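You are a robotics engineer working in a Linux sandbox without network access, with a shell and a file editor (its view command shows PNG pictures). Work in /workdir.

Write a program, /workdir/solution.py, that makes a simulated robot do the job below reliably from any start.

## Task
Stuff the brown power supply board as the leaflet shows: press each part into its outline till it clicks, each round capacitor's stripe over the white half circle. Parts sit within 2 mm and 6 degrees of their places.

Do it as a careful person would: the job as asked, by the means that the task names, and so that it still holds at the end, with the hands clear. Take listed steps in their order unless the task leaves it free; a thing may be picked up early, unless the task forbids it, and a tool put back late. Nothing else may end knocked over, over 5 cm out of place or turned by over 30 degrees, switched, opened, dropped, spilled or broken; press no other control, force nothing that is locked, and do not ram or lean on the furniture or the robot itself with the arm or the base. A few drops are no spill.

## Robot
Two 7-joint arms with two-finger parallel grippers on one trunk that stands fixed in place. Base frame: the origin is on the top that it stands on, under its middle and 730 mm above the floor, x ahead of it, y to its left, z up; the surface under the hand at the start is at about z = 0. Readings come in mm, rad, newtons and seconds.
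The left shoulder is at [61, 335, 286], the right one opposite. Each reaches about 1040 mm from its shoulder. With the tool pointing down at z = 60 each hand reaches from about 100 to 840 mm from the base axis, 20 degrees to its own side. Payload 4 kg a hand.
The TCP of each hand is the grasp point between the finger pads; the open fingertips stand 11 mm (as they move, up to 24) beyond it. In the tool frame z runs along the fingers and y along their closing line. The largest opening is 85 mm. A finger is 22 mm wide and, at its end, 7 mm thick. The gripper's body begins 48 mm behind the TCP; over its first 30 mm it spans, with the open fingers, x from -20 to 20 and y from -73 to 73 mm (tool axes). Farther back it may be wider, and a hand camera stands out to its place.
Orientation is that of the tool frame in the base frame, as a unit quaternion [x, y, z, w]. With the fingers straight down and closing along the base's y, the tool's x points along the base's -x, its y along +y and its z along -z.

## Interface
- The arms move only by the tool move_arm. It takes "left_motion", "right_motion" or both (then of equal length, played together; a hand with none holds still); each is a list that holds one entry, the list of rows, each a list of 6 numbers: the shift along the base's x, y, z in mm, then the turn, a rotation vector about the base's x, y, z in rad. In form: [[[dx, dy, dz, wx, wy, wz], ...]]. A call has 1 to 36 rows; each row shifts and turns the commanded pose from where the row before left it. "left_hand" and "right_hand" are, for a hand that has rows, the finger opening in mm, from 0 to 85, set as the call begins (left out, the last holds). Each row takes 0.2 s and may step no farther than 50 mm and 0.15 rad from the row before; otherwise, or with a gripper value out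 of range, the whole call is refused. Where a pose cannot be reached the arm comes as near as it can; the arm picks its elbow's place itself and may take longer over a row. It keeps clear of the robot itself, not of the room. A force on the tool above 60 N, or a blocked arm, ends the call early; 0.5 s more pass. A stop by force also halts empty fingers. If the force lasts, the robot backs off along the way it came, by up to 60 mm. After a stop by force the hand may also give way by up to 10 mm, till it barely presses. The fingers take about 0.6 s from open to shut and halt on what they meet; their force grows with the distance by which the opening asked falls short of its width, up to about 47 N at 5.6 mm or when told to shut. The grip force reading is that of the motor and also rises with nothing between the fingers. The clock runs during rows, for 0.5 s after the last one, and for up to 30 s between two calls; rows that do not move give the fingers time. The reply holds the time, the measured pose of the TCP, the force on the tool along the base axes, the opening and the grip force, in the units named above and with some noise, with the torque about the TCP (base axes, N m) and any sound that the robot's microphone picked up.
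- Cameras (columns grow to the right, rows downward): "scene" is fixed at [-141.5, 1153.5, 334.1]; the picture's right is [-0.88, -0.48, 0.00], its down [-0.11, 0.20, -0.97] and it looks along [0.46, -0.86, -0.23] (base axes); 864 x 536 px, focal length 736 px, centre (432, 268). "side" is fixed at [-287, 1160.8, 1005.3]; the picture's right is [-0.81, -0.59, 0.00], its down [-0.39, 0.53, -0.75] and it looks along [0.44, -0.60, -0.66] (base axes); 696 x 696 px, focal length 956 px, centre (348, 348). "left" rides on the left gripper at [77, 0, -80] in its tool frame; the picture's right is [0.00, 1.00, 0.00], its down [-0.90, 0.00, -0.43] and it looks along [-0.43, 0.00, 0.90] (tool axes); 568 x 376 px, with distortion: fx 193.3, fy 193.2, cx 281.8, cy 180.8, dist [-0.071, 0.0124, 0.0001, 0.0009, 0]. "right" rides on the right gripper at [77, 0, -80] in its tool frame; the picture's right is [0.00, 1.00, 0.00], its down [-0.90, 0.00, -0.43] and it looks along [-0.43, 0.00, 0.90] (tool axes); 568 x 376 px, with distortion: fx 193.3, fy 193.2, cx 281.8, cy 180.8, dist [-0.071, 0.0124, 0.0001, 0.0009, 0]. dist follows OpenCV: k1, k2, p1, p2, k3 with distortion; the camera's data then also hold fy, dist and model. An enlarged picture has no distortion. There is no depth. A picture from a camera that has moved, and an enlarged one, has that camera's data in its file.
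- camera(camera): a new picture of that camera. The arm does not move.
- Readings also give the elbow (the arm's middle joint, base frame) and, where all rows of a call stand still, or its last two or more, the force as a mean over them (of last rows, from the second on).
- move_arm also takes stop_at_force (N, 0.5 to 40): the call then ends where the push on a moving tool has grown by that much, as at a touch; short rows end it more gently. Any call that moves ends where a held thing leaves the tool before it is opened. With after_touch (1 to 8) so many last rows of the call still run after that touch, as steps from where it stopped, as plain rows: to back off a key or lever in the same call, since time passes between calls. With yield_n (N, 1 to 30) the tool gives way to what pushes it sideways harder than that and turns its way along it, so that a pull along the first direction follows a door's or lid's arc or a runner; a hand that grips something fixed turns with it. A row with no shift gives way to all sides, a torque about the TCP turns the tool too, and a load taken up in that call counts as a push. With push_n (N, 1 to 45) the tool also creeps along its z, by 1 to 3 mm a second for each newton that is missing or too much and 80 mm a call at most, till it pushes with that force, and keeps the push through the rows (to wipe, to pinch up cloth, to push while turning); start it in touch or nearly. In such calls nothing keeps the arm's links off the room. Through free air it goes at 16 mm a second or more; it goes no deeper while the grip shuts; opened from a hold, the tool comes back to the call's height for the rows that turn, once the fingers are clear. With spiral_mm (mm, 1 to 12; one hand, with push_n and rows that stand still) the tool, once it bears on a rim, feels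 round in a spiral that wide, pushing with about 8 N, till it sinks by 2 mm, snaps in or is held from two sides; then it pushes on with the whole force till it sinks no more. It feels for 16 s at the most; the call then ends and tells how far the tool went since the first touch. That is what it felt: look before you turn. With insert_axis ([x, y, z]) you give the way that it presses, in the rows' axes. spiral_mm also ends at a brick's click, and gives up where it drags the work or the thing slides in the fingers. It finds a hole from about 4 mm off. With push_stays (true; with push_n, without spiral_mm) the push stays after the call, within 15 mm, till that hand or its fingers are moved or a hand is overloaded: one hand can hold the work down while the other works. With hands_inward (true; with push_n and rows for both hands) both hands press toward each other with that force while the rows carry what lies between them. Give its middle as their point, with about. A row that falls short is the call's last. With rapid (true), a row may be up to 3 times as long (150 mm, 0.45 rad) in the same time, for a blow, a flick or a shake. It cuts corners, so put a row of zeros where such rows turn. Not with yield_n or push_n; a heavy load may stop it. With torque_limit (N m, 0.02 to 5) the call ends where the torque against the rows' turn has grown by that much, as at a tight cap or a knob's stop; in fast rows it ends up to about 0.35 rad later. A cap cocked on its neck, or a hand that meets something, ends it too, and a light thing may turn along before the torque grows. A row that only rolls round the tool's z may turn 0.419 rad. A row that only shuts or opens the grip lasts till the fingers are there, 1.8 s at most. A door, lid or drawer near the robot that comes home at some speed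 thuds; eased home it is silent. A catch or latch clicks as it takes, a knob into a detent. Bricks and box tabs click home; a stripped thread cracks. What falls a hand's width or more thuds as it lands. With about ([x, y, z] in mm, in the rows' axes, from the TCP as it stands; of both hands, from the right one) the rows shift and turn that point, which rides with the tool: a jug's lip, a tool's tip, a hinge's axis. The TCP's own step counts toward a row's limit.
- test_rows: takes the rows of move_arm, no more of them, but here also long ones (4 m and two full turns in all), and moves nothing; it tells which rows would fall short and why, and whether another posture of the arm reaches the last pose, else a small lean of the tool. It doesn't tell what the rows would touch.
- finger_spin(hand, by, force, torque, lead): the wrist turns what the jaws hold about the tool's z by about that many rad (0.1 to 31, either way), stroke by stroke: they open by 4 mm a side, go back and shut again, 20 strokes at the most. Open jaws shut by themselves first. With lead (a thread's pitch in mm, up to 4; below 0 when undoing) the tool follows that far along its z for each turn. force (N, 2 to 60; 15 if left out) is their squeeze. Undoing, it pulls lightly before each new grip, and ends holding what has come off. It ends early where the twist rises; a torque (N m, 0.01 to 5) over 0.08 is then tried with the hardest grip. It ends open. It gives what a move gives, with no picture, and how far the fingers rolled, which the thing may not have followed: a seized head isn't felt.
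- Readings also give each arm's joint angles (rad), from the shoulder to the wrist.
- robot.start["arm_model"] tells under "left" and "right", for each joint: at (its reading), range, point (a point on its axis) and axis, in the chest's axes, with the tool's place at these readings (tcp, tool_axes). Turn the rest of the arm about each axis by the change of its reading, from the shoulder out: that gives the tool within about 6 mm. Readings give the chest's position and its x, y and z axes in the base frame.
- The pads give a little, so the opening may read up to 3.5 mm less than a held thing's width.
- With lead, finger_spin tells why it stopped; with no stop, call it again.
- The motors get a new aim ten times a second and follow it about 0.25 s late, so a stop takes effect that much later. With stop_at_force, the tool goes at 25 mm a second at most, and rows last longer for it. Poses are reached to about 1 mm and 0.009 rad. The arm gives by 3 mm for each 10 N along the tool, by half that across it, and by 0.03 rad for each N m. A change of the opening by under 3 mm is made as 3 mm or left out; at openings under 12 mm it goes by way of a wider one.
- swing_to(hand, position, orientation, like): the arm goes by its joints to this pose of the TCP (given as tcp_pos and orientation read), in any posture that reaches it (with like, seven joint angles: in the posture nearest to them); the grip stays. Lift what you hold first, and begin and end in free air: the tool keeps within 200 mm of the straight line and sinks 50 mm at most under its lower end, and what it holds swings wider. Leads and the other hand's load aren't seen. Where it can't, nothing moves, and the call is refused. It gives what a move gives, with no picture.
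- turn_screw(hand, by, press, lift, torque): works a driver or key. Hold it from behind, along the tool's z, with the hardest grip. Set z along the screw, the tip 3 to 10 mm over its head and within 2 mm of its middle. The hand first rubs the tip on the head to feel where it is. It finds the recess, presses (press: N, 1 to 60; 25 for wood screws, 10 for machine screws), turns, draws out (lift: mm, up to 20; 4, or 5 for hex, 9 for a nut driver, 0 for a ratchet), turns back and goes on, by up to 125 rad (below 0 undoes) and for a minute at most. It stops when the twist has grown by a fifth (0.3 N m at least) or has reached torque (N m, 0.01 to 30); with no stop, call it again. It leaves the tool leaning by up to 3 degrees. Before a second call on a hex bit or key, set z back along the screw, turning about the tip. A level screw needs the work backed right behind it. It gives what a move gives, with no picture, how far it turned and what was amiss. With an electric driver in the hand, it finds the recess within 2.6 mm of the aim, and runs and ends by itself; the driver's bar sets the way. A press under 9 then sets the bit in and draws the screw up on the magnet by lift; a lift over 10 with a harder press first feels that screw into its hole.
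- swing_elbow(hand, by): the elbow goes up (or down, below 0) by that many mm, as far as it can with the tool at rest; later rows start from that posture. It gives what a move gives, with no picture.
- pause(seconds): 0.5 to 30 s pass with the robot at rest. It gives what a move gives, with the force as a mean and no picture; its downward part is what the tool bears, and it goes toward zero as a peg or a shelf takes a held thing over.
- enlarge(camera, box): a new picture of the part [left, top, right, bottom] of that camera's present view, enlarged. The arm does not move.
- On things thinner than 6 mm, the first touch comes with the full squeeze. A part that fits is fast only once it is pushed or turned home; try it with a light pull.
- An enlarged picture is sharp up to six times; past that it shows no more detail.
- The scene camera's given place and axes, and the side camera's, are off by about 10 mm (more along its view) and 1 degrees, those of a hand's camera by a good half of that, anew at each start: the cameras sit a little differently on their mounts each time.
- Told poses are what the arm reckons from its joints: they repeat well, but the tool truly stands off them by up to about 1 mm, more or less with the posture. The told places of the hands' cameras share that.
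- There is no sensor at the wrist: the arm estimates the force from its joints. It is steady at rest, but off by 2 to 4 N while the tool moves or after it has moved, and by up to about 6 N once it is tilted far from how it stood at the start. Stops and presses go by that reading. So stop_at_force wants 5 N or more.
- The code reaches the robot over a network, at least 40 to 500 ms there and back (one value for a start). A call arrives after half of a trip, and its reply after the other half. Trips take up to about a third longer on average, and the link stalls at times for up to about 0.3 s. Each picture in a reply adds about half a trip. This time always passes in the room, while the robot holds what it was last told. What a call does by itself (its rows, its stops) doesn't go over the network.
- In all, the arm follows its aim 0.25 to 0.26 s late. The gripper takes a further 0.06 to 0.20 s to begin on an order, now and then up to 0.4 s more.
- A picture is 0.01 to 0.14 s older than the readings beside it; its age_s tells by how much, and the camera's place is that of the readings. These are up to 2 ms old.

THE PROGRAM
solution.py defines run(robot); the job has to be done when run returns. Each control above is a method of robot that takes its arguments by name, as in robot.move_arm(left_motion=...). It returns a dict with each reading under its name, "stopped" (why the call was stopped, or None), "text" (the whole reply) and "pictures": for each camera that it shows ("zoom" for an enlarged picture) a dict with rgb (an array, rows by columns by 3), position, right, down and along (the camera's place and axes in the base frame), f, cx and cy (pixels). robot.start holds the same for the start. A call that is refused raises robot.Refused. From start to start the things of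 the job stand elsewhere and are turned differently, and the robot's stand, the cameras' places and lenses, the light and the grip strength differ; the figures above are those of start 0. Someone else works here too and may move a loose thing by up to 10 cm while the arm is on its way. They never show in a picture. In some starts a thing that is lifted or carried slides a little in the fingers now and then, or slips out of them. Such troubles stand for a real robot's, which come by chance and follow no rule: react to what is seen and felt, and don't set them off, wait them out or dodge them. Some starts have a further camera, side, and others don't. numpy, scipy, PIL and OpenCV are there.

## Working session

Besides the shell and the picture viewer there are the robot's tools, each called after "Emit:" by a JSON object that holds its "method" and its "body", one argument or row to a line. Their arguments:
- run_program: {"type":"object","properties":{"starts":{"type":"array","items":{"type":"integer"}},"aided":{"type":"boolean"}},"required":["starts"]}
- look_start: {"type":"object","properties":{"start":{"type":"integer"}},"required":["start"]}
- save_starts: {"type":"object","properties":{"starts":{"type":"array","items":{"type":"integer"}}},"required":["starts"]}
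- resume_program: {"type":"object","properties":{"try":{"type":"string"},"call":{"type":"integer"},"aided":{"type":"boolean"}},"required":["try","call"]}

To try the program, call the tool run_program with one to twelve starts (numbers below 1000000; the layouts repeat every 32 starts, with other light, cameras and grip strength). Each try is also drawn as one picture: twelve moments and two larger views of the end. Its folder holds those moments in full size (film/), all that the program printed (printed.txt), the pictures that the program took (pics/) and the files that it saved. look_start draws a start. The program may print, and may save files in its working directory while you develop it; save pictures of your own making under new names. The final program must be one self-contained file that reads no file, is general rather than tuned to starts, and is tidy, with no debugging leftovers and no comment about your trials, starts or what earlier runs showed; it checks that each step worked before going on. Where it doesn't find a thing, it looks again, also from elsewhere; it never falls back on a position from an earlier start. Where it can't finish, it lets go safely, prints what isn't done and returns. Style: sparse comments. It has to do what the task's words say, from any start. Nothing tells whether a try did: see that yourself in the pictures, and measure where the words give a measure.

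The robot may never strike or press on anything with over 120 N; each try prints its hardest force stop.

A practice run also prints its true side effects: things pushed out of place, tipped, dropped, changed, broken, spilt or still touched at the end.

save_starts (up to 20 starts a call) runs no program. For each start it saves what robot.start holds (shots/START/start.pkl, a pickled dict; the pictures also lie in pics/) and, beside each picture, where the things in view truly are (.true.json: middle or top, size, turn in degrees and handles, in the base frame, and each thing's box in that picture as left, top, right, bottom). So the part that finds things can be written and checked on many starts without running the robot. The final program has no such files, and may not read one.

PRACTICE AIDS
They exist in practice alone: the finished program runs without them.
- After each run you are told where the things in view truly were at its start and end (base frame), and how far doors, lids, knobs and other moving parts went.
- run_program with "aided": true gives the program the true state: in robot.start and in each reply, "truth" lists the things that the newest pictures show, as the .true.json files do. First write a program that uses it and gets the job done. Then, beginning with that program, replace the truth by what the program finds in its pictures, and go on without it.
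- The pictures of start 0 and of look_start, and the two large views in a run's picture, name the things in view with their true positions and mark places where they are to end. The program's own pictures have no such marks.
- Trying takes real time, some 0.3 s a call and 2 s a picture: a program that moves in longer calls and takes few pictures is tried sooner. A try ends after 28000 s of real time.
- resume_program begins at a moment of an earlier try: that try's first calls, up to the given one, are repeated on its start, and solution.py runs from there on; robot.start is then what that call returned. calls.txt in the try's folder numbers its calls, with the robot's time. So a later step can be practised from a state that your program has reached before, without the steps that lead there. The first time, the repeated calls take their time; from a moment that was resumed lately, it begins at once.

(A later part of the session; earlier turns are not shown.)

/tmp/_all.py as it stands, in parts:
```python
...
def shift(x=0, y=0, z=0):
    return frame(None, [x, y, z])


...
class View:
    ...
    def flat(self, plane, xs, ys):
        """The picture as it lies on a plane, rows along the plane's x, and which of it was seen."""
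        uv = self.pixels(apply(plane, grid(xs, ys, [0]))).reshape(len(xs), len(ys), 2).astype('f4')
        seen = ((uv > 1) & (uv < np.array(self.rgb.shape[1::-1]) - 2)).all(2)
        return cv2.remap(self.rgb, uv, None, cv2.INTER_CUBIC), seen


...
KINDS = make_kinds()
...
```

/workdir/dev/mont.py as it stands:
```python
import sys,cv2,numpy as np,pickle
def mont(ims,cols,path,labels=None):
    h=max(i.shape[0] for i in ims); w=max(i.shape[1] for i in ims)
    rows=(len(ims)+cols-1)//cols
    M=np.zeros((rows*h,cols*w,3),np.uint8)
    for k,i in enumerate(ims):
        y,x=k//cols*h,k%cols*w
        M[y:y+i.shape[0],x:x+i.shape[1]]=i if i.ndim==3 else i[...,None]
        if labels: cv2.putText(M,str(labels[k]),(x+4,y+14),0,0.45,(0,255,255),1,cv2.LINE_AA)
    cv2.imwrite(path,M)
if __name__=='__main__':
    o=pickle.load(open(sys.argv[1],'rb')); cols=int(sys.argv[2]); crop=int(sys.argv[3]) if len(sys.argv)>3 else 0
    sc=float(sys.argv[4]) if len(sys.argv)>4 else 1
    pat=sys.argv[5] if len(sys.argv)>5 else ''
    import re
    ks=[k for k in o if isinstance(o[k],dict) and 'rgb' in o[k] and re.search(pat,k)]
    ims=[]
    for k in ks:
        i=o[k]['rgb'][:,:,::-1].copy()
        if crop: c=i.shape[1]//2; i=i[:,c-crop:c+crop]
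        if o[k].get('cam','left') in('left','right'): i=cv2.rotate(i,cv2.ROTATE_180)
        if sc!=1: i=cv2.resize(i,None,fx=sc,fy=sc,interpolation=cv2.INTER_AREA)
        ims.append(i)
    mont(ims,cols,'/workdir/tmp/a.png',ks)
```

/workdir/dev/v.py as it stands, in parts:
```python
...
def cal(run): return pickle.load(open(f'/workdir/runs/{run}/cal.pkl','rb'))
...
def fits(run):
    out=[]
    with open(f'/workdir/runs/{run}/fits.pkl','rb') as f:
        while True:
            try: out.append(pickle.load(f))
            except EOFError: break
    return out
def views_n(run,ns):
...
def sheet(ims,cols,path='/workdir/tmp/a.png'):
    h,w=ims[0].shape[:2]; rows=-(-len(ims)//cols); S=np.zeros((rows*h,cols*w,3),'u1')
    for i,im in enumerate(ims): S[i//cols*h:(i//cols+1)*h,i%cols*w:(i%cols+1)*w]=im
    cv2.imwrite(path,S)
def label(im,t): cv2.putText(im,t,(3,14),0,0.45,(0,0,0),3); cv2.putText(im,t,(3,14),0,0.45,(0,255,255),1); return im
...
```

```bash
cd /workdir && cat src/h_holds.py
```

```text
# Choosing how to hold a part

COARSE, FINE = (np.vstack([s.points(step * (1 + i)) for i, s in enumerate(finger_solids(0)[:4:2])]) - fingertip(0) * Z
                for step in (11, 2.5))
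FLIPS = turn(Z, [0, 180])


class Hold:
    """The pose of a tool in the frame of a part, the part's width there, and the gap beside each finger as it comes."""

    def __init__(self, pose, width, cost, gap=4.0, **more):
        self.pose, self.width, self.cost, self.gap, self.opening = pose, width, cost, gap, width + 2 * gap
        self.__dict__.update(more)

    def gaps(self, solids, part_pose=np.eye(4)):
        """How far the fingers and the rest of the hand keep from some solids."""
        body = np.vstack([s.points(8 if i < 4 else 16) for i, s in enumerate(hand_solids(self.opening)[4:])])
        return [clearance(solids, apply(part_pose @ self.pose, P), 12).min() for P in (finger_cloud(FINE, self.width, self.gap), body)]


def finger_cloud(points, width, gap):
    width = np.asarray(width)[..., None, None]
    P = points + Y * (width / 2 + gap * (points[:, 1:2] > 3)) + Z * fingertip(width)
    return np.concatenate([P, P * [1, -1, 1]], -2)


def risk(gap, usual):
    return np.where(gap > 0.35 * usual, (usual / np.clip(gap, 0.1, 3 * usual)) ** 2, np.inf)


def holds(kind, R, sway=99):
    """The holds with the tool turned by R: their poses, widths, costs for how little the pads bear on, and where they bear."""
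    hull = kind.hull @ R
    low, high = hull.min(0), hull.max(0)
    tips = np.c_[kind.pins, np.full(len(kind.pins), 0.3 - PIN)] @ R * [1, 0, 1]
    cells = np.vstack([grid(np.arange(low[0] + 0.4, high[0]), [0], np.arange(low[2] + 0.4, high[2])), tips])
    enter, leave = np.array([piece.span(cells @ R.T, R[:, 1]) for piece in kind.pieces]).transpose(1, 0, 2)
    sides = np.array([np.where(leave > enter, side, -99).max(0) for side in (leave, -enter)], 'f4')
    cells, sides = cells[sides[0] > -99][:, ::2].astype('f4'), sides[:, sides[0] > -99]
    sway = int(min(sway, (high[0] - low[0]) / 2 + 7))
    spots = grid(kind.middle @ R[:, 0] + np.arange(-sway, sway + 1), np.arange(low[2] + 3, min(high[2] + 3, low[2] + 34))).astype('f4')
    bite = np.minimum(11 - np.abs(cells[:, 0] - spots[:, :1]), spots[:, 1:] - cells[:, 1])
    faces, middles, spreads, bites = [], [], [], []
    for side in sides:
        faces.append(np.where(bite > -1, side, -99).max(1))
        touch = ((bite > 1) & (side > faces[-1][:, None] - 0.35)).astype('f4')
        bites.append((touch * bite).max(1))
        touch /= touch.sum(1, keepdims=True) + 1e-6
        middles.append(touch @ cells)
        spreads.append(np.sqrt(np.maximum(touch @ (cells ** 2).sum(1) - (middles[-1] ** 2).sum(1), 0)))
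    askew = np.maximum(norm(middles[0] - middles[1], axis=1) - np.ptp(spreads, axis=0), 0)
    cost = (3 / np.clip(np.min(bites, 0), 0.1, 10)) ** 2 + (1.6 / (np.mean(spreads, 0) + 0.3)) ** 2 + np.minimum(askew / 2.5, 1.7) ** 2
    good = (cost < 8) & (faces[0] + faces[1] > 6.5)
    width, centre = (faces[0] + faces[1])[good], (faces[0] - faces[1])[good] / 2
    poses = frame(R, np.c_[spots[good, 0], centre, spots[good, 1] - fingertip(width)] @ R.T)
    return poses, width, cost[good], np.insert(np.mean(middles, 0)[good], 1, centre, 1) @ R.T


def pick_turns(part):
    """Turns of the tool in the frame of a lying part, each with a cost; the dear ones grip it askew."""
    kind, down = part.kind, -part.pose[2, :3]
    closings = [(X, 0), (Y, 0), (Z, 2)]
    if kind.round:
        level = unit(np.cross(Z, down + 1e-6 * Y))
        closings = [(turn(Z, a)[:3, :3] @ level, 0) for a in range(0, 180, 15)] + closings[2:]
    closings += [(c @ part.pose[:3, :3], 5) for c in slant(range(0, 180, 12), 90)]
    found = []
    for closing, cost in closings:
        square = [a for a in np.r_[np.eye(3), -np.eye(3)] if abs(a @ closing) < 1e-3 and a @ down > 0.57]
        steep = turn(closing, [0, 15, -15, 30, -30, 45, -45])[:, :3, :3] @ unit(down - closing * (down @ closing))
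        for way in square + [a for a in steep if a @ down > 0.57 and all(a @ b < 0.995 for b in square)]:
            found.append((cost + 3 * (1 - way @ down) + 0.15 * (np.abs(way).max() < 0.999), aimed(way, closing)[:3, :3]))
    return sorted(found, key=lambda f: f[0])


class Planner:
    def __init__(self, rig, bench):
        self.rig, self.bench = rig, bench

    def entries(self, hand, goals, way=None, backs=(70, 100, 135), beyond=3):
        """For each goal of the tool, a posture to come from along the tool or another way, and its cost."""
        rig, goals = self.rig, np.reshape(goals, (-1, 1, 4, 4))
        way = goals[..., :3, 2] if way is None else way
        Q, cost = rig.postures(hand, frame(None, -np.array(backs)[:, None] * way) @ goals, travel=0.2)
        Q, cost = Q.reshape(len(goals), -1, 7), cost.reshape(len(goals), -1) + np.arange(len(backs))
        Q, cost = Q[np.arange(len(Q)), cost.argmin(1)], cost.min(1)
        some = np.isfinite(cost)
        if some.any():
            ends, ok = rig.chain[hand].solve((frame(None, beyond * way) @ goals)[some], Q[some], rounds=12)
            ok &= (np.abs(ends - Q[some]).max(1) < 0.9) & (ends[:, 3] > 0.5) & (rig.gaps(hand, ends, at_work=True) > 5)
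            cost[some] += np.where(ok, 8 * np.maximum(0.8 - ends[:, 3], 0), np.inf)
        return Q, cost

    def last_holds(self, kind, seat):
        """Holds from above with which a hand can press a part home, the cheapest first. Near its base an arm has to lean the tool."""
        around = [s for p in self.bench.seated for s in p.solids] + [self.bench.fixture[0].moved(shift(z=1.5))]
        leans, found = np.array([0, 9, -9, 17, -17, 25, -25]), []
        turns = (turn(Z, range(0, 360, 30 if kind.round else 90)) @ turn(X, 180))[:, None] @ turn(Y, leans)
        for hand in HANDS:
            efforts = self.entries(hand, seat @ shift(z=kind.high[2] / 2) @ turns @ shift(z=-23), -Z, (100, 140), 14)[1]
            for options, costs in zip(turns, 0.06 * efforts.reshape(len(turns), -1) + (leans / 22) ** 2):
                if np.isinf(costs.min()):
                    continue
                poses, widths, cost, bearing = holds(kind, options[costs.argmin(), :3, :3], sway=7)
                gap = clearance(around, apply(seat @ poses, finger_cloud(COARSE, widths, 2.5)), 12).min(1)
                cost = cost + costs.min() + risk(gap, 2.2) + (norm(bearing[:, :2] - kind.middle[:2], axis=1) / 4) ** 2
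                cost = cost + (((kind.middle - poses[:, :3, 3]) * poses[:, :3, 0]).sum(1) / 14) ** 2
                height = (poses[:, :3, 3] * poses[:, :3, 2]).sum(1) + fingertip(widths)
                height = height / poses[:, 2, 2]
                best = {round(height[i]): i for i in np.argsort(-cost) if np.isfinite(cost[i])}
                found += [Hold(flip @ poses[i], widths[i], cost[i], hand=hand, seat=seat @ flip, height=height[i])
                          for i in best.values() for flip in FLIPS[:2 - kind.keyed]]
        return sorted(found, key=lambda h: h.cost)

    def takings(self, first, lasts):
        """The best of the last holds that keep clear of the giving hand's hold, each with its cost and the postures to meet in."""
        giver = [s.moved(first.pose) for opening in (first.width, first.width + 9) for s in hand_solids(opening)]
        lasts, found = [h for h in lasts if h.hand != first.hand], []
        if lasts:
            poses, widths, cost = (np.array([getattr(h, key) for h in lasts]) for key in ('pose', 'width', 'cost'))
            cost = cost + risk(clearance(giver[:6], apply(poses, finger_cloud(COARSE, widths, 4)), 12).min(1), 1.0)
            for i in np.argsort(cost)[:min(12, np.isfinite(cost).sum())]:
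                fingers, body = lasts[i].gaps(giver)
                found.append((lasts[i].cost + risk(fingers, 1.0) + risk(body, 4), lasts[i]))
        return sorted([f for f in found if np.isfinite(f[0])], key=lambda f: f[0])

    def meeting(self, first, last):
        """Where one hand can offer a part to the other one: the giver's posture, or None."""
        rig, side = self.rig, 1 if last.hand == 'right' else -1
        ways = slant(side * np.array([50, 90, 130]), [25, 45, 65, 90])
        turns = (aimed(ways, X + 0.1 * Z)[:, None] @ turn(Z, range(0, 360, 20)) @ frame(last.pose[:3, :3].T)).reshape(-1, 4, 4)
        giving, taking = turns[:, :3, :3] @ first.pose[:3, 2], turns[:, :3, :3] @ last.pose[:3, 2]
        cost = 2 * norm(unit(taking - giving) - side * Y, axis=1) + 2 * np.maximum(giving[:, 2] + 0.5, 0)
        turns, cost = turns[np.argsort(cost)[:30]], np.sort(cost)[:30]
        for place in [(320, -10, 165), (340, 0, 240), (400, -60, 300)]:
            poses = shift(*place) @ turns
            giver, giving = rig.postures(first.hand, poses @ first.pose, margin=18, travel=0.2)
            taker, taking = self.entries(last.hand, poses @ last.pose, backs=(75,))
            for i in np.argsort(cost + giving + taking)[:6]:
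                if np.isfinite(giving[i] + taking[i]) and rig.gaps(last.hand, taker[i], giver[i])[0] > 3:
                    return giver[i]
        return None

    def way_out(self, part, hold):
        """A direction in which a gripped part comes free, and its cost."""
        around = self.bench.solids([part])
        P = apply(part.pose, np.vstack([part.kind.faces[::3, :3], apply(hold.pose, finger_cloud(COARSE, hold.width, 0))]))
        ways = np.r_[[Z, -(part.pose @ hold.pose)[:3, 2]], -slant(range(0, 360, 30), [25, 55, 85])]
        legs = np.array([(3, 0), (7, 0), (12, 0), (18, 0), (25, 0), (25, 8), (25, 18), (25, 30)])
        before = np.minimum(clearance(around, P, 3), 1.0)
        moved = P + (legs[:, :1] * ways[:, None] + legs[:, 1:] * Z)[:, :, None]
        scrape = np.maximum(before - clearance(around, moved, 3), 0).max((1, 2))
        cost = np.maximum(scrape - 0.5, 0) + 0.5 * (1 - ways[:, 2])
        return ways[cost.argmin()], cost.min()

    def picks(self, part, lasts, R, base):
        """The most promising picks with one turn of the tool."""
        bench, found = self.bench, []
        poses, widths, cost, _ = holds(part.kind, R)
        above = apply(part.pose @ poses, finger_cloud(COARSE[COARSE[:, 2] > -1], widths, 2))[..., 2].min(1) > 0.5
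        poses, widths, cost = poses[above], widths[above], cost[above]
        around, gaps = bench.solids([part]) + [bench.table.moved(shift(z=-1))], np.array([4.5, 2.5, 1.3])
        room = np.array([risk(clearance(around, apply(part.pose @ poses, finger_cloud(COARSE, widths, g)), 5).min(1), 1.4) for g in gaps])
        choice = (room + (1.3 / gaps[:, None]) ** 2).argmin(0)
        room = room[choice, np.arange(len(poses))]
        cost = cost + base + room + (1.3 / gaps[choice]) ** 2
        if not np.isfinite(cost).any():
            return found
        top = apply(poses, finger_cloud(COARSE[COARSE[:, 2] > -15], widths, 0))[..., 2].max(1)
        for hand in HANDS:
            onward = {'move': 0 * top + 3.5 + 3 * part.moves}
            if base < 2:
                onward['give'] = np.min([h.cost + risk(h.height - top, 1.0) for h in lasts if h.hand != hand] + [top + np.inf], 0)
            for flip, effort in zip(FLIPS, self.entries(hand, part.pose @ poses[cost.argmin()] @ FLIPS)[1]):
                for aim, more in onward.items():
                    total = cost + more + 0.06 * effort
                    best = np.argsort(total)[:np.isfinite(total).sum()]
                    best = best[np.sort(np.unique(top[best].round(), return_index=True)[1])][:3]
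                    found += [Hold(poses[i] @ flip, widths[i], total[i], gaps[choice[i]], hand=hand, aim=aim, room=room[i], onward=more[i])
                              for i in best]
        return found

    def complete(self, part, pick, lasts, limit):
        """Checks a pick closely and adds what that shows to its cost, as long as this keeps under a limit."""
        goal = part.pose @ pick.pose
        fingers, body = pick.gaps(self.bench.solids([part]) + [self.bench.table.moved(shift(z=-1))], part.pose)
        pick.cost += risk(fingers, 1.4) - pick.room + risk(body, 3)
        pick.cost += sum(4 for hand, T in part.tried if hand == pick.hand and max(apart(T, goal)) < 12)
        if pick.cost < limit:
            (pick.entry,), (effort,) = self.entries(pick.hand, goal)
            pick.out, scrape = self.way_out(part, pick)
            pick.cost += scrape + 0.01 * effort
        if pick.cost < limit and pick.aim == 'give':
            rest, pick.cost = pick.cost - pick.onward, np.inf
            for cost, last in self.takings(pick, lasts)[:4]:
                if rest + cost < limit and self.meeting(pick, last) is not None:
                    pick.cost = rest + cost
                    break

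    def plan(self, part, lasts):
        """The best way to pick a part up: to seat it, to give it to the other hand or to move it. None if there is none."""
        best, limit, turns = None, 40, pick_turns(part)
        found = [Hold(h.pose, h.width, h.cost, gap, hand=h.hand, aim='seat', room=-(1.3 / gap) ** 2, seat=h.seat)
                 for h in lasts if part.pose[2, :3] @ h.pose[:3, 2] < -0.7 for gap in (4.5, 2.5)]
        for low, high, enough in [(0, 0.1, 3.2), (0.1, 4.9, 8), (4.9, 99, 99)]:
            found += [p for base, R in turns if low <= base + 1e-6 < high for p in self.picks(part, lasts, R, base)]
            for pick in sorted(found, key=lambda p: p.cost)[:250]:
                if pick.cost < limit:
                    self.complete(part, pick, lasts, limit)
                if pick.cost < limit:
                    best, limit = pick, pick.cost - 0.15
            found = []
            if best and best.cost < enough + 1.5 * (best.aim == 'move'):
                break
        return best

    def offer(self, first, lasts):
        for _, last in self.takings(first, lasts)[:6]:
            posture = self.meeting(first, last)
            if posture is not None:
                return posture
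        raise Trouble('the other hand cannot take a part')

    def taking(self, first, lasts, part):
        """The best hold with which the other hand can take a part as it is offered, and the posture to come from."""
        rig, options = self.rig, []
        for cost, last in self.takings(first, lasts):
            (entry,), (effort,) = self.entries(last.hand, part.pose @ last.pose, backs=(75,))
            if np.isfinite(effort) and rig.gaps(last.hand, entry, rig.joints(first.hand))[0] > 0:
                away = max(apart(rig.pose(last.hand), part.pose @ last.pose @ shift(z=-75))) > 12
                options.append((cost + 0.03 * effort + 0.5 * away, last, entry))
        return min(options, key=lambda o: o[0])[1:] if options else (None, None)

    def resting(self, hand):
        """A pose for a held part on a free spot that both hands reach, and the posture to come from."""
        bench, load = self.bench, self.rig.load[hand]
        kind, along = load.kind, load.pose[2, :3]
        downs = np.array([Z, -Z, unit(along * [1, 1, 0] + 1e-6 * X)] if kind.round else [Z, -Z, X, -X, Y, -Y])
        down = downs[np.argmax(downs @ along - 0.3 * (downs[:, 2] < -0.9))]
        turns = turn(Z, range(0, 360, 30)) @ turn(X, 180) @ inv(aimed(down, X + 0.3 * Y + 0.2 * Z))
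        spots = grid(np.arange(260, 560, 20), np.arange(-160, 200, 20), [0])
        ring = spots[:, None] + 50 * slant(range(0, 360, 30), 90)
        spots = spots + bench.ground(spots)[:, None] * Z
        level = np.abs(bench.ground(ring) - spots[:, 2:]).max(1) < 1
        free = clearance([s for s in bench.solids() if s not in bench.pads], spots + 15 * Z, 90)
        cost = norm(spots[:, :2] - [400, 0], axis=1) - 4 * free + 300 * ~level + 12 * spots[:, 2] + RANDOM.uniform(0, 20, len(spots))
        for spot in spots[np.argsort(cost)[:12]]:
            poses = np.array([kind.rested(T, spot) for T in turns])
            entries, effort = self.entries(hand, poses @ inv(load.pose), -Z)
            if np.isfinite(effort.min()):
                return poses[effort.argmin()], entries[effort.argmin()]
        raise Trouble('there is no spot to lay a part on')
```

```bash
cd /workdir && cat src/i_job.py dev/run_job.py dev/hooks.py
```

```text
# The job

class Job:
    def __init__(self, rig):
        self.rig = rig
        rig.room = [Solid(3000, 3000, (-100, 60)), Solid((0, 400), 2000, (0, 320), shift(450) @ turn(Y, 31)), Solid((680, 900), 2000, (0, 2000))]
        self.bench = self.scout = self.planner = self.last_seen = None

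    def prepare(self):
        _TAG[0] = 'cal'
        self.bench = Bench(calibrate(self.rig, find_board(self.rig)))
        self.scout, self.planner = Scout(self.rig, self.bench), Planner(self.rig, self.bench)
        self.scout.first_survey()
        self.last_seen = self.bench.board[:3, 3]

    def held(self, hand):
        if self.rig.opening(hand) < 4:
            raise Trouble('a part slipped out')
        return self.rig.load[hand].moved(self.rig.pose(hand))

    def hold(self, hand):
        return Hold(inv(self.rig.load[hand].pose), self.rig.opening(hand) + 0.3, 0, hand=hand)

    def rise(self, hand):
        """Lifts a hand straight out of the clutter."""
        height = self.rig.pose(hand)[2, 3]
        top = max([45] + [p.middle[2] + p.kind.high[2] / 2 for p in self.bench.seated])
        if height < top + 70:
            self.rig.step(hand, (top + 75 - height) * Z, pace=20)

    def approach(self, hand, goal, way, guarded=30):
        """Brings the tool to a goal, the last stretch gently and along a given way. Tells how far short a touch stopped it."""
        rig = self.rig
        stopped = rig.line(hand, shift(*-guarded * way) @ goal, pace=25, rest=2)
        if stopped or max(apart(rig.pose(hand), shift(*-guarded * way) @ goal)) > 3:
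            raise Trouble(f'the {hand} hand does not get near: {stopped}')
        stopped = rig.line(hand, goal, pace=5, rest=2, stop_at_force=7)
        short = (goal - rig.pose(hand))[:3, 3] @ way
        debug('approach', hand, (goal - rig.pose(hand))[:3, 3], round(apart(goal, rig.pose(hand))[1], 2), rig.force(hand), bool(stopped))
        if stopped:
            rig.step(hand, -1.0 * way)
        return short

    def grip(self, hand, width):
        self.rig.fingers(hand, 0, rest=6)
        debug('grip', hand, round(width, 1), self.rig.opening(hand), self.rig.state[hand + '_gripper_force'], self.rig.force(hand))
        return abs(self.rig.opening(hand) - width + 0.8) < 3.2

    def own_view(self, hand):
        part = self.held(hand)
        view = self.rig.glance(hand, part.middle, part.kind.reach + 4)
        view.slack = 0.05
        return view

    def has_slid(self, hand):
        """Whether the hand's own camera shows a held part elsewhere in the fingers than it was."""
        _TAG[0] = 'load'
        part, view = self.held(hand), self.own_view(hand)
        axes = aimed(part.middle - view.pose[:3, 3], view.tool[:3, 1])[:3, :3]
        seen = self.bench.track([view], part, (1.5, 0.4, 0.3, 1, 2.5, 1), axes)[0]
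        debug('load', hand, 'score %.2f' % seen.score, np.round(seen.apart(part), 1), (seen.middle - part.middle) @ axes, versus(part))
        keep(seen, [view], part)
        far, angle = seen.apart(part)
        return far > 1 or angle > 4

    def pick(self, part, hold):
        rig, bench, hand = self.rig, self.bench, hold.hand
        self.last_seen = part.middle
        rig.fingers(hand, hold.opening, rest=1)
        part.tried.append((hand, part.pose @ hold.pose))
        rig.travel(hand, hold.entry)
        rig.call('pause', seconds=0.5)
        _TAG[0] = 'hover'
        view = rig.glance(hand, part.middle, part.kind.reach + 8)
        view.slack = 0.05
        seen = bench.track([view], part, (1.3, 1.3, 0.5, 1.5, 1.5, 2.5))[0]
        far, angle = seen.apart(part)
        debug('hover', 'score %.2f' % seen.score, seen.middle - part.middle, round(angle, 1), versus(seen))
        keep(seen, [view], part)
        bench.loose.remove(part)
        try:
            if seen.score < 0.45 or far > 4 or angle > 8:
                raise Trouble('a part does not lie as it did')
            goal = seen.pose @ hold.pose
            try:
                if self.approach(hand, goal, goal[:3, 2]) > 2:
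                    raise Trouble('the fingers met something')
                if not self.grip(hand, hold.width):
                    rig.fingers(hand, hold.opening)
                    raise Trouble('a grip missed')
            except Trouble:
                rig.step(hand, -50 * goal[:3, 2], pace=15)
                raise
        except Trouble:
            self.rise(hand)
            self.revisit(part)
            raise
        rig.load[hand] = seen.moved(inv(rig.pose(hand)))
        rig.step(hand, 25 * hold.out, pace=6, rest=0)
        self.rise(hand)

    def revisit(self, part):
        _TAG[0] = 'revisit'
        again = self.scout.inspect([key for key in KINDS if KINDS[key] is part.kind], part.middle)
        if again:
            again.moves, again.tried = part.moves, part.tried

    def put_down(self, hand, moves=0):
        """Lays a held part on a free spot that both hands reach."""
        rig = self.rig
        pose, entry = self.planner.resting(hand)
        rig.travel(hand, entry)
        part = Part(rig.load[hand].kind, pose)
        part.moves, self.last_seen = moves, part.middle
        self.approach(hand, shift(z=-4) @ pose @ inv(rig.load[hand].pose), -Z)
        rig.fingers(hand, rig.opening(hand) + 12)
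        rig.load[hand] = None
        self.rise(hand)
        self.revisit(part)

    def measure(self, holder, views, twins=True):
        """Fits a held part to the other camera's views and the hand's own. Gives the fits as the other arm has them."""
        rig, part, own = self.rig, self.held(holder), self.own_view(holder)
        own.slack = 1.2
        for view in views:
            view.slack = 0.3
        found = self.bench.track(views + [own], part, (2.5, 2.5, 2.5, 4, 4, 4), twins=twins)
        best = found[0]
        debug('measure', holder, len(views), 'score %.2f lead %.2f' % (best.score, lead(found)), best.middle - part.middle, round(best.apart(part)[1], 1), versus(best))
        keep(best, views + [own], part)
        if best.score > 0.3:
            rig.load[holder] = best.moved(inv(own.tool) @ shift(*-best.offset))
        return found

    def examine(self, holder, views=()):
        """Looks at a held part with the other camera till it is sure which way round it is."""
        views, rig = list(views), self.rig
        for count in range(4):
            part = self.held(holder)
            wish = 0.6 * SIGHTS @ part.pose[:3, 2] - np.abs(SIGHTS @ part.pose[:3, 2]) + part.kind.round * np.abs(SIGHTS @ part.pose[:3, 1])
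            if count or not views:
                _TAG[0] = 'examine'
                own = View(None, 0, (0, 0), rig.pose(holder) @ rig.mount[holder])
                views.append(self.scout.another_look(part.middle, part.kind.reach + 6, views + [own], wish))
            found = self.measure(holder, views)
            if lead(found) > 0.06 and found[0].score > SURE:
                break
        if found[0].score < 0.3:
            raise Trouble('a held part is not made out')
        return views, found[0]

    def show(self, hand):
        """Holds a part up between the arms and measures how it sits in the fingers."""
        ways = slant(90 if hand == 'right' else -90, [0, 25, 50])
        self.rig.reach(hand, (aimed(ways, X, [330, 0, 200])[:, None] @ turn(Z, range(0, 360, 30))).reshape(-1, 4, 4))
        self.examine(hand)

    def hand_over(self, giver, lasts):
        """Passes a part to the other hand, and gives that hand's hold."""
        rig, planner, taker = self.rig, self.planner, OTHER[giver]
        for _ in range(3):
            rig.travel(giver, planner.offer(self.hold(giver), lasts))
            views, part = self.examine(giver)
            for _ in range(3):
                last, entry = planner.taking(self.hold(giver), lasts, part)
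                if last is None:
                    break
                if max(apart(rig.pose(taker), part.pose @ last.pose @ shift(z=-75))) < 12 and len(views) > 1:
                    return self.take(giver, last, part)
                rig.fingers(taker, last.opening, rest=1)
                rig.travel(taker, entry)
                rig.call('pause', seconds=0.5)
                _TAG[0] = 'taker'
                views.append(rig.glance(taker, part.middle, part.kind.reach + 6))
                part = self.measure(giver, views)[0]
        raise Trouble('the hands do not meet')

    def take(self, giver, last, part):
        rig, taker, goal = self.rig, last.hand, part.pose @ last.pose
        self.last_seen = part.middle
        rig.fingers(taker, last.opening, rest=1)
        if self.approach(taker, goal, goal[:3, 2]) > 1.5 or not self.grip(taker, last.width):
            rig.fingers(taker, last.opening)
            rig.step(taker, -70 * goal[:3, 2], pace=15)
            last.cost += 2
            raise Trouble('the taking hand did not get hold')
        rig.load[taker], rig.load[giver] = part.moved(inv(goal)), None
        rig.fingers(giver, rig.opening(giver) + 9)
        rig.step(giver, -25 * rig.pose(giver)[:3, 2], pace=6, rest=0)
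        rig.step(giver, -45 * rig.pose(giver)[:3, 2], pace=15, rest=3)
        _TAG[0] = 'giver'
        self.examine(taker, [rig.glance(giver, part.middle, part.kind.reach + 6)])
        return last

    def push(self, hand, most):
        """Presses straight down, harder step by step, till something snaps in or gives way."""
        rig, start, zero = self.rig, self.rig.pose(hand), self.rig.force(hand)
        force, total, moved, by = 0 * Z, 0 * Z, 0 * Z, -2.2 * Z
        for _ in range(20):
            if 'snap' in rig.heard or force[2] > most or moved[2] < -5.5:
                break
            stopped = rig.step(hand, by, pace=2, rest=2)
            total, moved, force = total + by, (rig.pose(hand) - start)[:3, 3], rig.force(hand) - zero
            debug(' push', moved, force, total, stopped, rig.heard)
            if stopped:
                return 'snap' in rig.heard
            # The arm gives more along the tool than across it; this keeps the force upright.
            by = 0.2 * force * [1, 1, 0] + (total - moved) * min(5.5 / max(force[2], 1), 1.5)
            by = by if by[2] < -1 else -2.2 * Z
        rig.step(hand, moved - total, pace=5)
        return 'snap' in rig.heard

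    def insert(self, hand, seat):
        rig, bench, kind = self.rig, self.bench, self.rig.load[hand].kind
        self.last_seen = seat[:3, 3]
        for count, offset in enumerate([(0, 0), (0, 0), (0, 0), (2.5, 0), (-2.5, 0), (0, 2.5), (0, -2.5)]):
            if count in (1, 2):
                self.show(hand)
            (entry,), (cost,) = self.planner.entries(hand, seat @ inv(rig.load[hand].pose), -Z, (70, 100, 140))
            if np.isinf(cost):
                raise Trouble('a place on the board is out of reach')
            rig.travel(hand, entry)
            if self.has_slid(hand) and count < 2:
                continue
            goal = shift(*offset, PIN + 1.5) @ seat @ inv(rig.load[hand].pose)
            if self.approach(hand, goal, -Z, guarded=22) < 2:
                rig.heard = ''
                stopped = rig.rows(hand, np.zeros((2, 6)), push_n=4, spiral_mm=3, insert_axis=[0, 0, -1])
                debug('spiral', apply(inv(seat), self.held(hand).pose[:3, 3]), rig.force(hand), [l[-30:] for l in rig.state['text'].splitlines() if 'first touch' in l], (stopped or '')[22:-46], rig.heard)
                if 'snap' in rig.heard or 'sank' in (stopped or ''):
                    break
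            self.rise(hand)
        else:
            raise Trouble('the pins do not find their holes')
        home = self.push(hand, 30)
        lean = rig.pose(hand)[:3, :3]
        rig.fingers(hand, rig.opening(hand) + 5)
        rig.load[hand] = None
        self.rise(hand)
        part = Part(kind, seat)
        _TAG[0] = 'seated'
        view = rig.glance(hand, part.middle, kind.reach + 8)
        view.slack = 0.05
        seen = bench.track([view], part, (1.5, 1.5, 0.8, 2, 2, 2))[0]
        debug('seated', home, 'score %.2f' % seen.score, seen.middle - part.middle, round(seen.apart(part)[1], 1), versus(seen))
        keep(seen, [view], part)
        if not home and (seen.score < 0.45 or max(seen.apart(part)) > 8 or not self.press(hand, seen, lean)):
            self.revisit(part)
            raise Trouble('a part did not click home')
        bench.seated.append(part)
        rig.room = bench.room()

    def press(self, hand, part, lean):
        """Presses a part home with the tips of the shut fingers."""
        rig = self.rig
        rig.fingers(hand, 0)
        tips = grid([-11, 0, 11], [0], [fingertip(0)]) @ lean.T
        top = apply(part.pose, np.r_[part.kind.pins.mean(0), part.kind.high[2]])
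        goal = frame(lean, top - tips[tips[:, 2] < tips[:, 2].min() + 1].mean(0) - 5 * Z)
        home = self.approach(hand, goal, -Z) < 9 and self.push(hand, 48)
        self.rise(hand)
        return home

    def choose(self, kind, lasts):
        """The part to pick next and how: one of this kind, or one that is in the way."""
        bench, planner = self.bench, self.planner
        if not any(p.kind is kind for p in bench.loose):
            self.scout.search(kind, self.last_seen)
        mine, options = [p for p in bench.loose if p.kind is kind], []
        for part in mine:
            options.append((part, planner.plan(part, lasts)))
            if options[-1][1] and options[-1][1].cost < 3:
                break
        options = [(part, hold) for part, hold in options if hold]
        if options:
            return min(options, key=lambda o: o[1].cost)
        for part in sorted(bench.loose, key=lambda p: min(norm(p.middle - m.middle) for m in mine)):
            hold = part not in mine and min(norm(part.middle - m.middle) for m in mine) < 70 and planner.plan(part, [])
            if hold:
                return part, hold
        bench.loose.remove(mine[0])
        self.revisit(mine[0])
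        raise Trouble(f'a {kind.name} cannot be picked up')

    def stuff(self, slot):
        rig, kind, seat = self.rig, KINDS[slot[0]], self.bench.seat(slot)
        lasts = self.planner.last_holds(kind, seat)
        for _ in range(14):
            try:
                self.recover()
                part, hold = self.choose(kind, lasts)
                debug('==', slot, round(rig.state['time']), part.kind.label, part.middle, hold.hand, hold.aim, 'cost %.1f w %.1f gap %.1f' % (hold.cost, hold.width, hold.gap), hold.pose[:3, 1], 'down', (part.pose @ hold.pose)[:3, 2])
                self.pick(part, hold)
                if hold.aim == 'move':
                    self.put_down(hold.hand, part.moves + 1)
                    continue
                if hold.aim == 'give':
                    hold = self.hand_over(hold.hand, lasts)
                else:
                    self.show(hold.hand)
                return self.insert(hold.hand, hold.seat)
            except Trouble as trouble:
                debug('TROUBLE', round(rig.state['time']), trouble)
        raise Hopeless(f'a {kind.name} could not be seated')

    def recover(self):
        """Leaves both hands empty and in free air."""
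        rig = self.rig
        for hand in HANDS:
            self.rise(hand)
        for hand in HANDS:
            if rig.load[hand] and rig.opening(hand) >= 4:
                self.put_down(hand)
            elif rig.load[hand]:
                self.last_seen, rig.load[hand] = rig.pose(hand)[:3, 3], None


def run(robot):
    rig = Rig(robot)
    job = Job(rig)
    try:
        job.prepare()
        _pickle.dump(dict(mount=rig.mount, board=job.bench.board, white=rig.white, loose=[(p.kind.label, p.pose, p.score) for p in job.bench.loose], fixed={k: [(s.half, s.pose, s.radius) for s in getattr(job.bench, k)] for k in ('pads', 'leaflet')}, n=_N[0]), open('cal.pkl', 'wb'))
        debug('lacking', job.scout.lacking(), '#', _N[0])
        for slot in SLOTS:
            job.stuff(slot)
    except (Trouble, Hopeless) as trouble:
        print('Not done:', trouble)
    debug('END', len(job.bench.seated), 'cpu', _time.process_time(), 'time', rig.state['time'])
    print('seated', len(job.bench.seated))


import time as _time, pickle as _pickle
_LOG = open('log.txt', 'w')
_TRACE = open('trace.txt', 'w')
_TAG = ['']
_TRUTH = [None]
_N = [0]
np.set_printoptions(suppress=True, precision=2, linewidth=250)


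def debug(*a):
    print(*a, file=_LOG, flush=True)


def trace(name, arguments, state):
    _N[0] += 1
    hand = arguments.get('hand') or ('left' if 'left_motion' in arguments else 'right' if 'right_motion' in arguments else 'left')
    rows = np.array(arguments.get(hand + '_motion', [[[0] * 6]]))[0]
    print(_N[0], state['time'], name, hand, len(rows), rows.sum(0), {k: v for k, v in arguments.items() if 'motion' not in k and k not in ('hand', 'like', 'orientation', 'position')},
          state[hand + '_tcp_pos'], state[hand + '_contact_force'], state[hand + '_grip_width'], state['stopped'],
          [l for l in state['text'].splitlines() if 'heard' in l or 'first touch' in l or 'short' in l], file=_TRACE, flush=True)


def _packed(view):
    d = dict(view.__dict__); d['raw'] = [(s.half, s.pose, s.radius) for s in d.pop('solids')]
    return d


def record(view, reply):
    _N[0] += 1
    _TRUTH[0] = reply.get('truth')
    view.tag, view.n, view.truth = _TAG[0], _N[0], reply.get('truth')
    with open('views.pkl', 'ab') as f:
        _pickle.dump(_packed(view), f)


def keep(part, views, prior):
    with open('fits.pkl', 'ab') as f:
        _pickle.dump((_TAG[0], _N[0], part.kind.label, part.pose, part.score, [(v.n, v.slack) for v in views], prior.pose), f)


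def versus(part):
    truth = _TRUTH[0]
    if isinstance(truth, dict):
        truth = truth.get('things')
    best = min([t for t in truth or [] if t['name'] == part.kind.name], key=lambda t: norm(part.middle - t['centre']), default=None)
    return '#%d' % _N[0] + ('' if best is None else ' err %s' % (apply(part.pose, (part.kind.hull.min(0) + part.kind.hull.max(0)) / 2) - best['centre']).round(1))
```

```bash
cd /workdir && cat dev/v.py dev/sf.py dev/ed.py dev/sp.py && ls runs/022 runs/022/* | head -60; nproc; free -g
```

```text
import sys,os,glob,pickle,time
_src=''.join(open(f).read() for f in sorted(glob.glob('/workdir/src/[a-z]_*.py')))
open('/tmp/_all.py','w').write(_src)
exec(compile(_src,'/tmp/_all.py','exec'))
sys.path.insert(0,'/workdir/dev')
from mont import mont
np.set_printoptions(suppress=True,precision=2,linewidth=200)
def debug(*a): print(*a)
def record(*a): pass
def load(run):
    vs=[]
    with open(f'/workdir/runs/{run}/views.pkl','rb') as f:
        while True:
            try: d=pickle.load(f)
            except EOFError: break
            v=View.__new__(View); v.__dict__.update(d); vs.append(v)
            if 'raw' in d: v.solids=[Solid(*h,p,r) for h,p,r in d['raw']]
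            if 'balls' in d:
                v.solids=[x.moved(v.tool) for x in hand_solids(v.opening)]+FRAME_SOLIDS
                for (P,r),h in zip(v.balls,HANDS):
                    P=P[0]; v.solids+=[Solid(r, r, (-r, norm(P[b] - P[a]) + r), aimed(P[b] - P[a], X + 0.3 * Y, P[a])) for a, b, r in [(0, 7, 52), (7, 13, 46)]+[(13,17,60)]*(h!=v.hand)]
    return vs
def cal(run): return pickle.load(open(f'/workdir/runs/{run}/cal.pkl','rb'))
def upright(v,size=376,gamma=.7):
    d=v.pixels(v.pose[:3,3]+v.pose[:3,:3]@np.r_[(np.array([284,188])-v.centre)/v.f,1]*170+[[0,0,0],[0,0,10]]); d=d[1]-d[0]
    a=np.degrees(np.arctan2(d[0],-d[1])) if norm(d)>8 else 0
    M=cv2.getRotationMatrix2D((284,188),a,size/376); M[0,2]-=284-size/2; M[1,2]-=188-size/2
    return M
def draw(v,shape,T,size=376,gamma=.7,zoom=1,col=(0,0,255),center=None):
    P=apply(T,shape.middle) if center is None else center
    eye=v.pose[:3,3]; far=norm(P-eye); sc=size/(2*shape.reach+10)*zoom
    C=View(None,sc*far,(size/2,size/2),aimed(P-eye,-Z+0.05*v.pose[:3,1],eye))
    st=(np.arange(size)-size/2)/C.f; rays=grid(st,st,[1])[:,[1,0,2]].reshape(size,size,3)@C.pose[:3,:3].T
    im=cv2.remap(v.rgb,v.pixels(eye+rays).astype('f4'),None,cv2.INTER_CUBIC); im=np.ascontiguousarray((255*(im[...,::-1]/255)**gamma).astype('u1'))
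    e=shape.aspect((eye-P)@T[:3,:3],30)[1]
    for p in C.pixels(apply(T,e[:,:3])): cv2.circle(im,(int(p[0]*16),int(p[1]*16)),12,col,-1,cv2.LINE_AA,4)
    return im
def lying(kind,c,yaw,tilt=90):
    R=turn(Z,yaw-90*kind.round)@turn(X,tilt)@(turn(Z,90) if kind.round else np.eye(4))
    return shift(*c)@R@shift(*-(kind.middle-[0,0,2]))
def crop(v,P,reach,size=300,gamma=.7):
    eye=v.pose[:3,3]; far=norm(P-eye); sc=size/(2*reach)
    C=View(None,sc*far,(size/2,size/2),aimed(P-eye,-Z+0.05*v.pose[:3,1],eye))
    st=(np.arange(size)-size/2)/C.f; rays=grid(st,st,[1])[:,[1,0,2]].reshape(size,size,3)@C.pose[:3,:3].T
    im=cv2.remap(v.rgb,v.pixels(eye+rays).astype('f4'),None,cv2.INTER_CUBIC); return np.ascontiguousarray((255*(im[...,::-1]/255)**gamma).astype('u1'))
def mosaic(vs,plane,xs,ys,gamma=.7):
    G=apply(plane,grid(xs,ys,[0])).reshape(len(xs),len(ys),3)
    out=np.zeros(G.shape,'u1'); best=np.full(G.shape[:2],1e9)
    for v in vs:
        im,seen=v.flat(plane,xs,ys)
        eye=v.pose[:3,3]; d=norm(G[...,:2]-eye[:2],axis=2)
        s=G[::4,::4]; hid=np.zeros(s.shape[:2],bool)
        for so in [x.moved(v.tool,3) for x in hand_solids(v.opening)[:8]]+FRAME_SOLIDS: hid|=so.entry(eye,s-eye)<1
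        hid=cv2.resize(hid.astype('u1'),G.shape[1::-1],interpolation=0)
        d=d+1000.*hid+(2000 if v.f<300 else 0)
        m=seen&(d<best); out[m]=im[m]; best[m]=d[m]
    return np.ascontiguousarray((255*(out[::-1,::-1,::-1]/255)**gamma).astype('u1'))
def wire(v,solids,gamma=.55,cols=[(0,0,255),(0,255,0),(255,0,0),(255,0,255),(0,200,255)],im=None):
    if im is None: im=np.ascontiguousarray((255*(v.rgb[...,::-1]/255)**gamma).astype('u1'))
    for k,s in enumerate(solids):
        C=grid(*[(-h,h) for h in s.half])
        for i in range(8):
            for b in (1,2,4):
                if not i&b:
                    L=np.linspace(C[i],C[i|b],max(2,int(norm(C[i]-C[i|b])/(900/v.f)))); W=apply(s.pose,L); W=W[(W-v.pose[:3,3])@v.pose[:3,2]>20]
                    for p in v.pixels(W):
                        if abs(p).max()<2000: cv2.circle(im,(int(p[0]*16),int(p[1]*16)),10,cols[k%len(cols)],-1,cv2.LINE_AA,4)
    return im

import json
def truth(s):
    out={}
    for f in glob.glob(f'/workdir/shots/{s}/pics/*.true.json'):
        for t in json.load(open(f))['things']: out[(t['name'],tuple(t['centre']))]=t
    names={k.name:key for key,k in KINDS.items()}
    return [(names[t['name']],t) for t in out.values() if t['name'] in names]
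def whiten(vs):
    for h in HANDS:
        mine=[v for v in vs if v.hand==h]
        px=np.vstack([cv2.blur(v.rgb,(5,5))[::8,::8] for v in mine]); hu,sa,br=hues(px,np.ones(3)); w=np.median(px[(sa<0.2)&(br>70)&(br<235)],0)
        for v in mine: v.white=w/w.mean()
def surveyed(s,run='017'):
    r='%s_start%d'%(run,s); vs=[v for v in load(r) if v.tag.startswith('survey')]; whiten(vs)
    b=Bench(cal(r)['board']); tiles=[v for v in vs if v.f>300]
    b.find_pads(tiles); b.find_leaflet([v for v in vs if v.f<300]); return b,tiles,vs
def censused(s,run='020'):
    r='%s_start%d'%(run,s); L=load(r); vs=[v for v in L if v.tag=='survey']; whiten(vs)
    global debug; d=debug; debug=lambda *a:0
    b=Bench(cal(r)['board']); tiles=[v for v in vs if v.f>300]
    b.find_pads(tiles); b.find_leaflet([v for v in vs if v.f<300]); debug=d
    G={}
    for v in L:
        if v.tag.startswith('clue'): G.setdefault(v.tag,[]).append(v)
    loose=[Part(KINDS[k],T,sc) for k,T,sc in pickle.load(open(f'/workdir/runs/{r}/loose.pkl','rb'))]
    return b,tiles,[(t.split()[2],float(t.split()[3]),np.array(t.split()[4:],float),V) for t,V in G.items()],loose
STARTS=[0,2,4,5,6,7,8,9,11,12]
def allcases(starts=None,name='cases'):
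    C=pickle.load(open(f'/workdir/tmp/{name}.pkl','rb'))
    for s in starts or STARTS:
        d,G=pickle.load(open(f'/workdir/tmp/case{s}.pkl','rb')); b=Bench.__new__(Bench); b.__dict__.update(d)
        for c,g in zip([c for c in C if c['s']==s],G): yield c,b,g[3]
class FakeRobot:
    def __init__(self,s): self.start=pickle.load(open(f'/workdir/shots/{s}/start.pkl','rb'))
def planning(s,run='020'):
    d,G=pickle.load(open(f'/workdir/tmp/case{s}.pkl','rb')); b=Bench.__new__(Bench); b.__dict__.update(d)
    b.loose=[b.settled(Part(KINDS[k],T,sc)) for k,T,sc in pickle.load(open(f'/workdir/runs/{run}_start{s}/loose.pkl','rb'))]
    rig=Rig(FakeRobot(s)); rig.room=b.room(); return rig,b,Planner(rig,b)
def fits(run):
    out=[]
    with open(f'/workdir/runs/{run}/fits.pkl','rb') as f:
        while True:
            try: out.append(pickle.load(f))
            except EOFError: break
    return out
def views_n(run,ns):
    out={}
    with open(f'/workdir/runs/{run}/views.pkl','rb') as f:
        while len(out)<len(set(ns)):
            try: d=pickle.load(f)
            except EOFError: break
            if d['n'] in ns:
                v=View.__new__(View); v.__dict__.update(d); v.solids=[Solid(*h,p,r) for h,p,r in d['raw']]; out[d['n']]=v
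    return out
def sheet(ims,cols,path='/workdir/tmp/a.png'):
    h,w=ims[0].shape[:2]; rows=-(-len(ims)//cols); S=np.zeros((rows*h,cols*w,3),'u1')
    for i,im in enumerate(ims): S[i//cols*h:(i//cols+1)*h,i%cols*w:(i%cols+1)*w]=im
    cv2.imwrite(path,S)
def label(im,t): cv2.putText(im,t,(3,14),0,0.45,(0,0,0),3); cv2.putText(im,t,(3,14),0,0.45,(0,255,255),1); return im
def benched(run):
    c=cal(run); b=Bench(c['board'])
    for k,L in c['fixed'].items(): setattr(b,k,[Solid(*h,p,r) for h,p,r in L])
    return b
exec(open('/workdir/dev/v.py').read())
run=sys.argv[1]; ns=[int(a) for a in sys.argv[2:]]
F=[f for f in fits(run) if f[1] in ns]
V=views_n(run,[n for f in F for n,_ in f[5]])
size=int(os.environ.get('S',260))
sheet([label(draw(V[n],KINDS[f[2]],f[3],size),'%d/%d %s %.2f'%(f[1],n,f[0],f[4])) for f in F for n,_ in f[5]],int(os.environ.get('C',5)))
import os
os.chdir('/workdir')
def sub(f,a,b,n=1):
    f='src/'+[x for x in os.listdir('src') if x.startswith(f)][0] if '/' not in f else f
    s=open(f).read(); assert s.count(a)>=1,(f,a); assert n==0 or s.count(a)==1,('many',f,a); open(f,'w').write(s.replace(a,b))
import sys,re,glob,collections
import numpy as np
C=collections.Counter(); rows=[]
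for d in sorted(glob.glob('/workdir/runs/%s_start*'%sys.argv[1])):
    T=[l for l in open(d+'/trace.txt') if 'spiral_mm' in l]; k=None; i=0
    for l in open(d+'/log.txt'):
        if l.startswith('=='): k=l.split()[1].strip("(',")
        if l.startswith('spiral'):
            t=T[i]; i+=1
            why=re.search(r'hand\): (.*?)(; the comm|\[)',t); why=why.group(1) if why else 'None'
            v=np.array(re.search(r'\[(.*?)\]',l).group(1).split(),float); g=re.search(r'touch: \[(.*?)\]',t)
            C[why]+=1; rows.append((d[-2:],k,v,g and g.group(1),why,'snap' in t))
print(C)
ok=[r for r in rows if 'sank and' in r[4] or r[5]]
print('ok',len(ok),'z pct',np.percentile([r[2][2] for r in ok],[0,2,10,50,90,98,100]).round(1),'lat',np.percentile([np.hypot(*r[2][:2]) for r in ok],[50,90,98,100]).round(1))
for r in rows:
    if not any(r is o for o in ok) or r[2][2]>2.2: print(r[0],r[1],r[2],r[3],r[4][:70],r[5])
2
               total        used        free      shared  buff/cache   available
Mem:               3           0           3           0           0           3
Swap:              0           0           0ls: cannot access 'runs/022': No such file or directory
ls: cannot access 'runs/022/*': No such file or directory
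```

View /workdir/start0/pics/000_side.png

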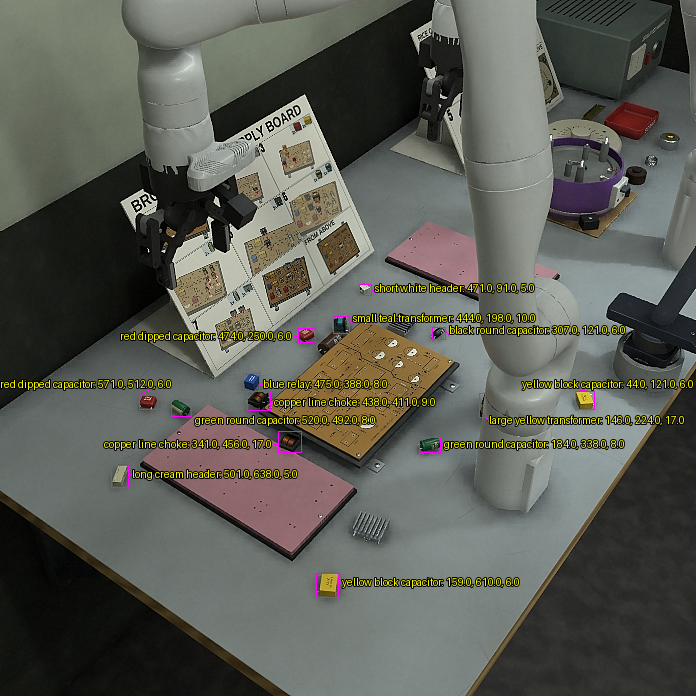

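```bash
cd /workdir && ls runs | tail -12; ls runs/022_start0; cat > tmp/x.py <<'E'
exec(open('/workdir/dev/v.py').read())
ims=[]
for s in [0,1,2,3,6,7]:
    run='022_start%d'%s
    F=[f for f in fits(run) if f[0]=='seated' and f[2] in('green','black','brown')]
    V=views_n(run,[n for f in F for n,_ in f[5]])
    for f in F[:6]:
        v=V[f[5][0][0]]; k=KINDS[f[2]]
        b=cal(run)['board']
        plane=f[6]@shift(z=k.high[2])
        xs=np.linspace(-1.3,1.3,200)*k.high[0]
        im,_=v.flat(plane,-xs,xs)
        im=np.ascontiguousarray((255*(im[...,::-1]/255)**.7).astype('u1'))
        ims.append(label(im,'%d %s %d'%(s,f[2],f[1])))
sheet(ims,6)
E
export OMP_NUM_THREADS=1 OPENBLAS_NUM_THREADS=1; python3 tmp/x.py
```

```text
020_start8
020_start9
021_start0
021_start2
021_start4
021_start5
022_start0
022_start1
022_start2
022_start3
022_start6
022_start7
cal.pkl
calls.txt
film
film.png
fits.pkl
log.txt
pics
printed.txt
solution.py
trace.txt
views.pkl
```

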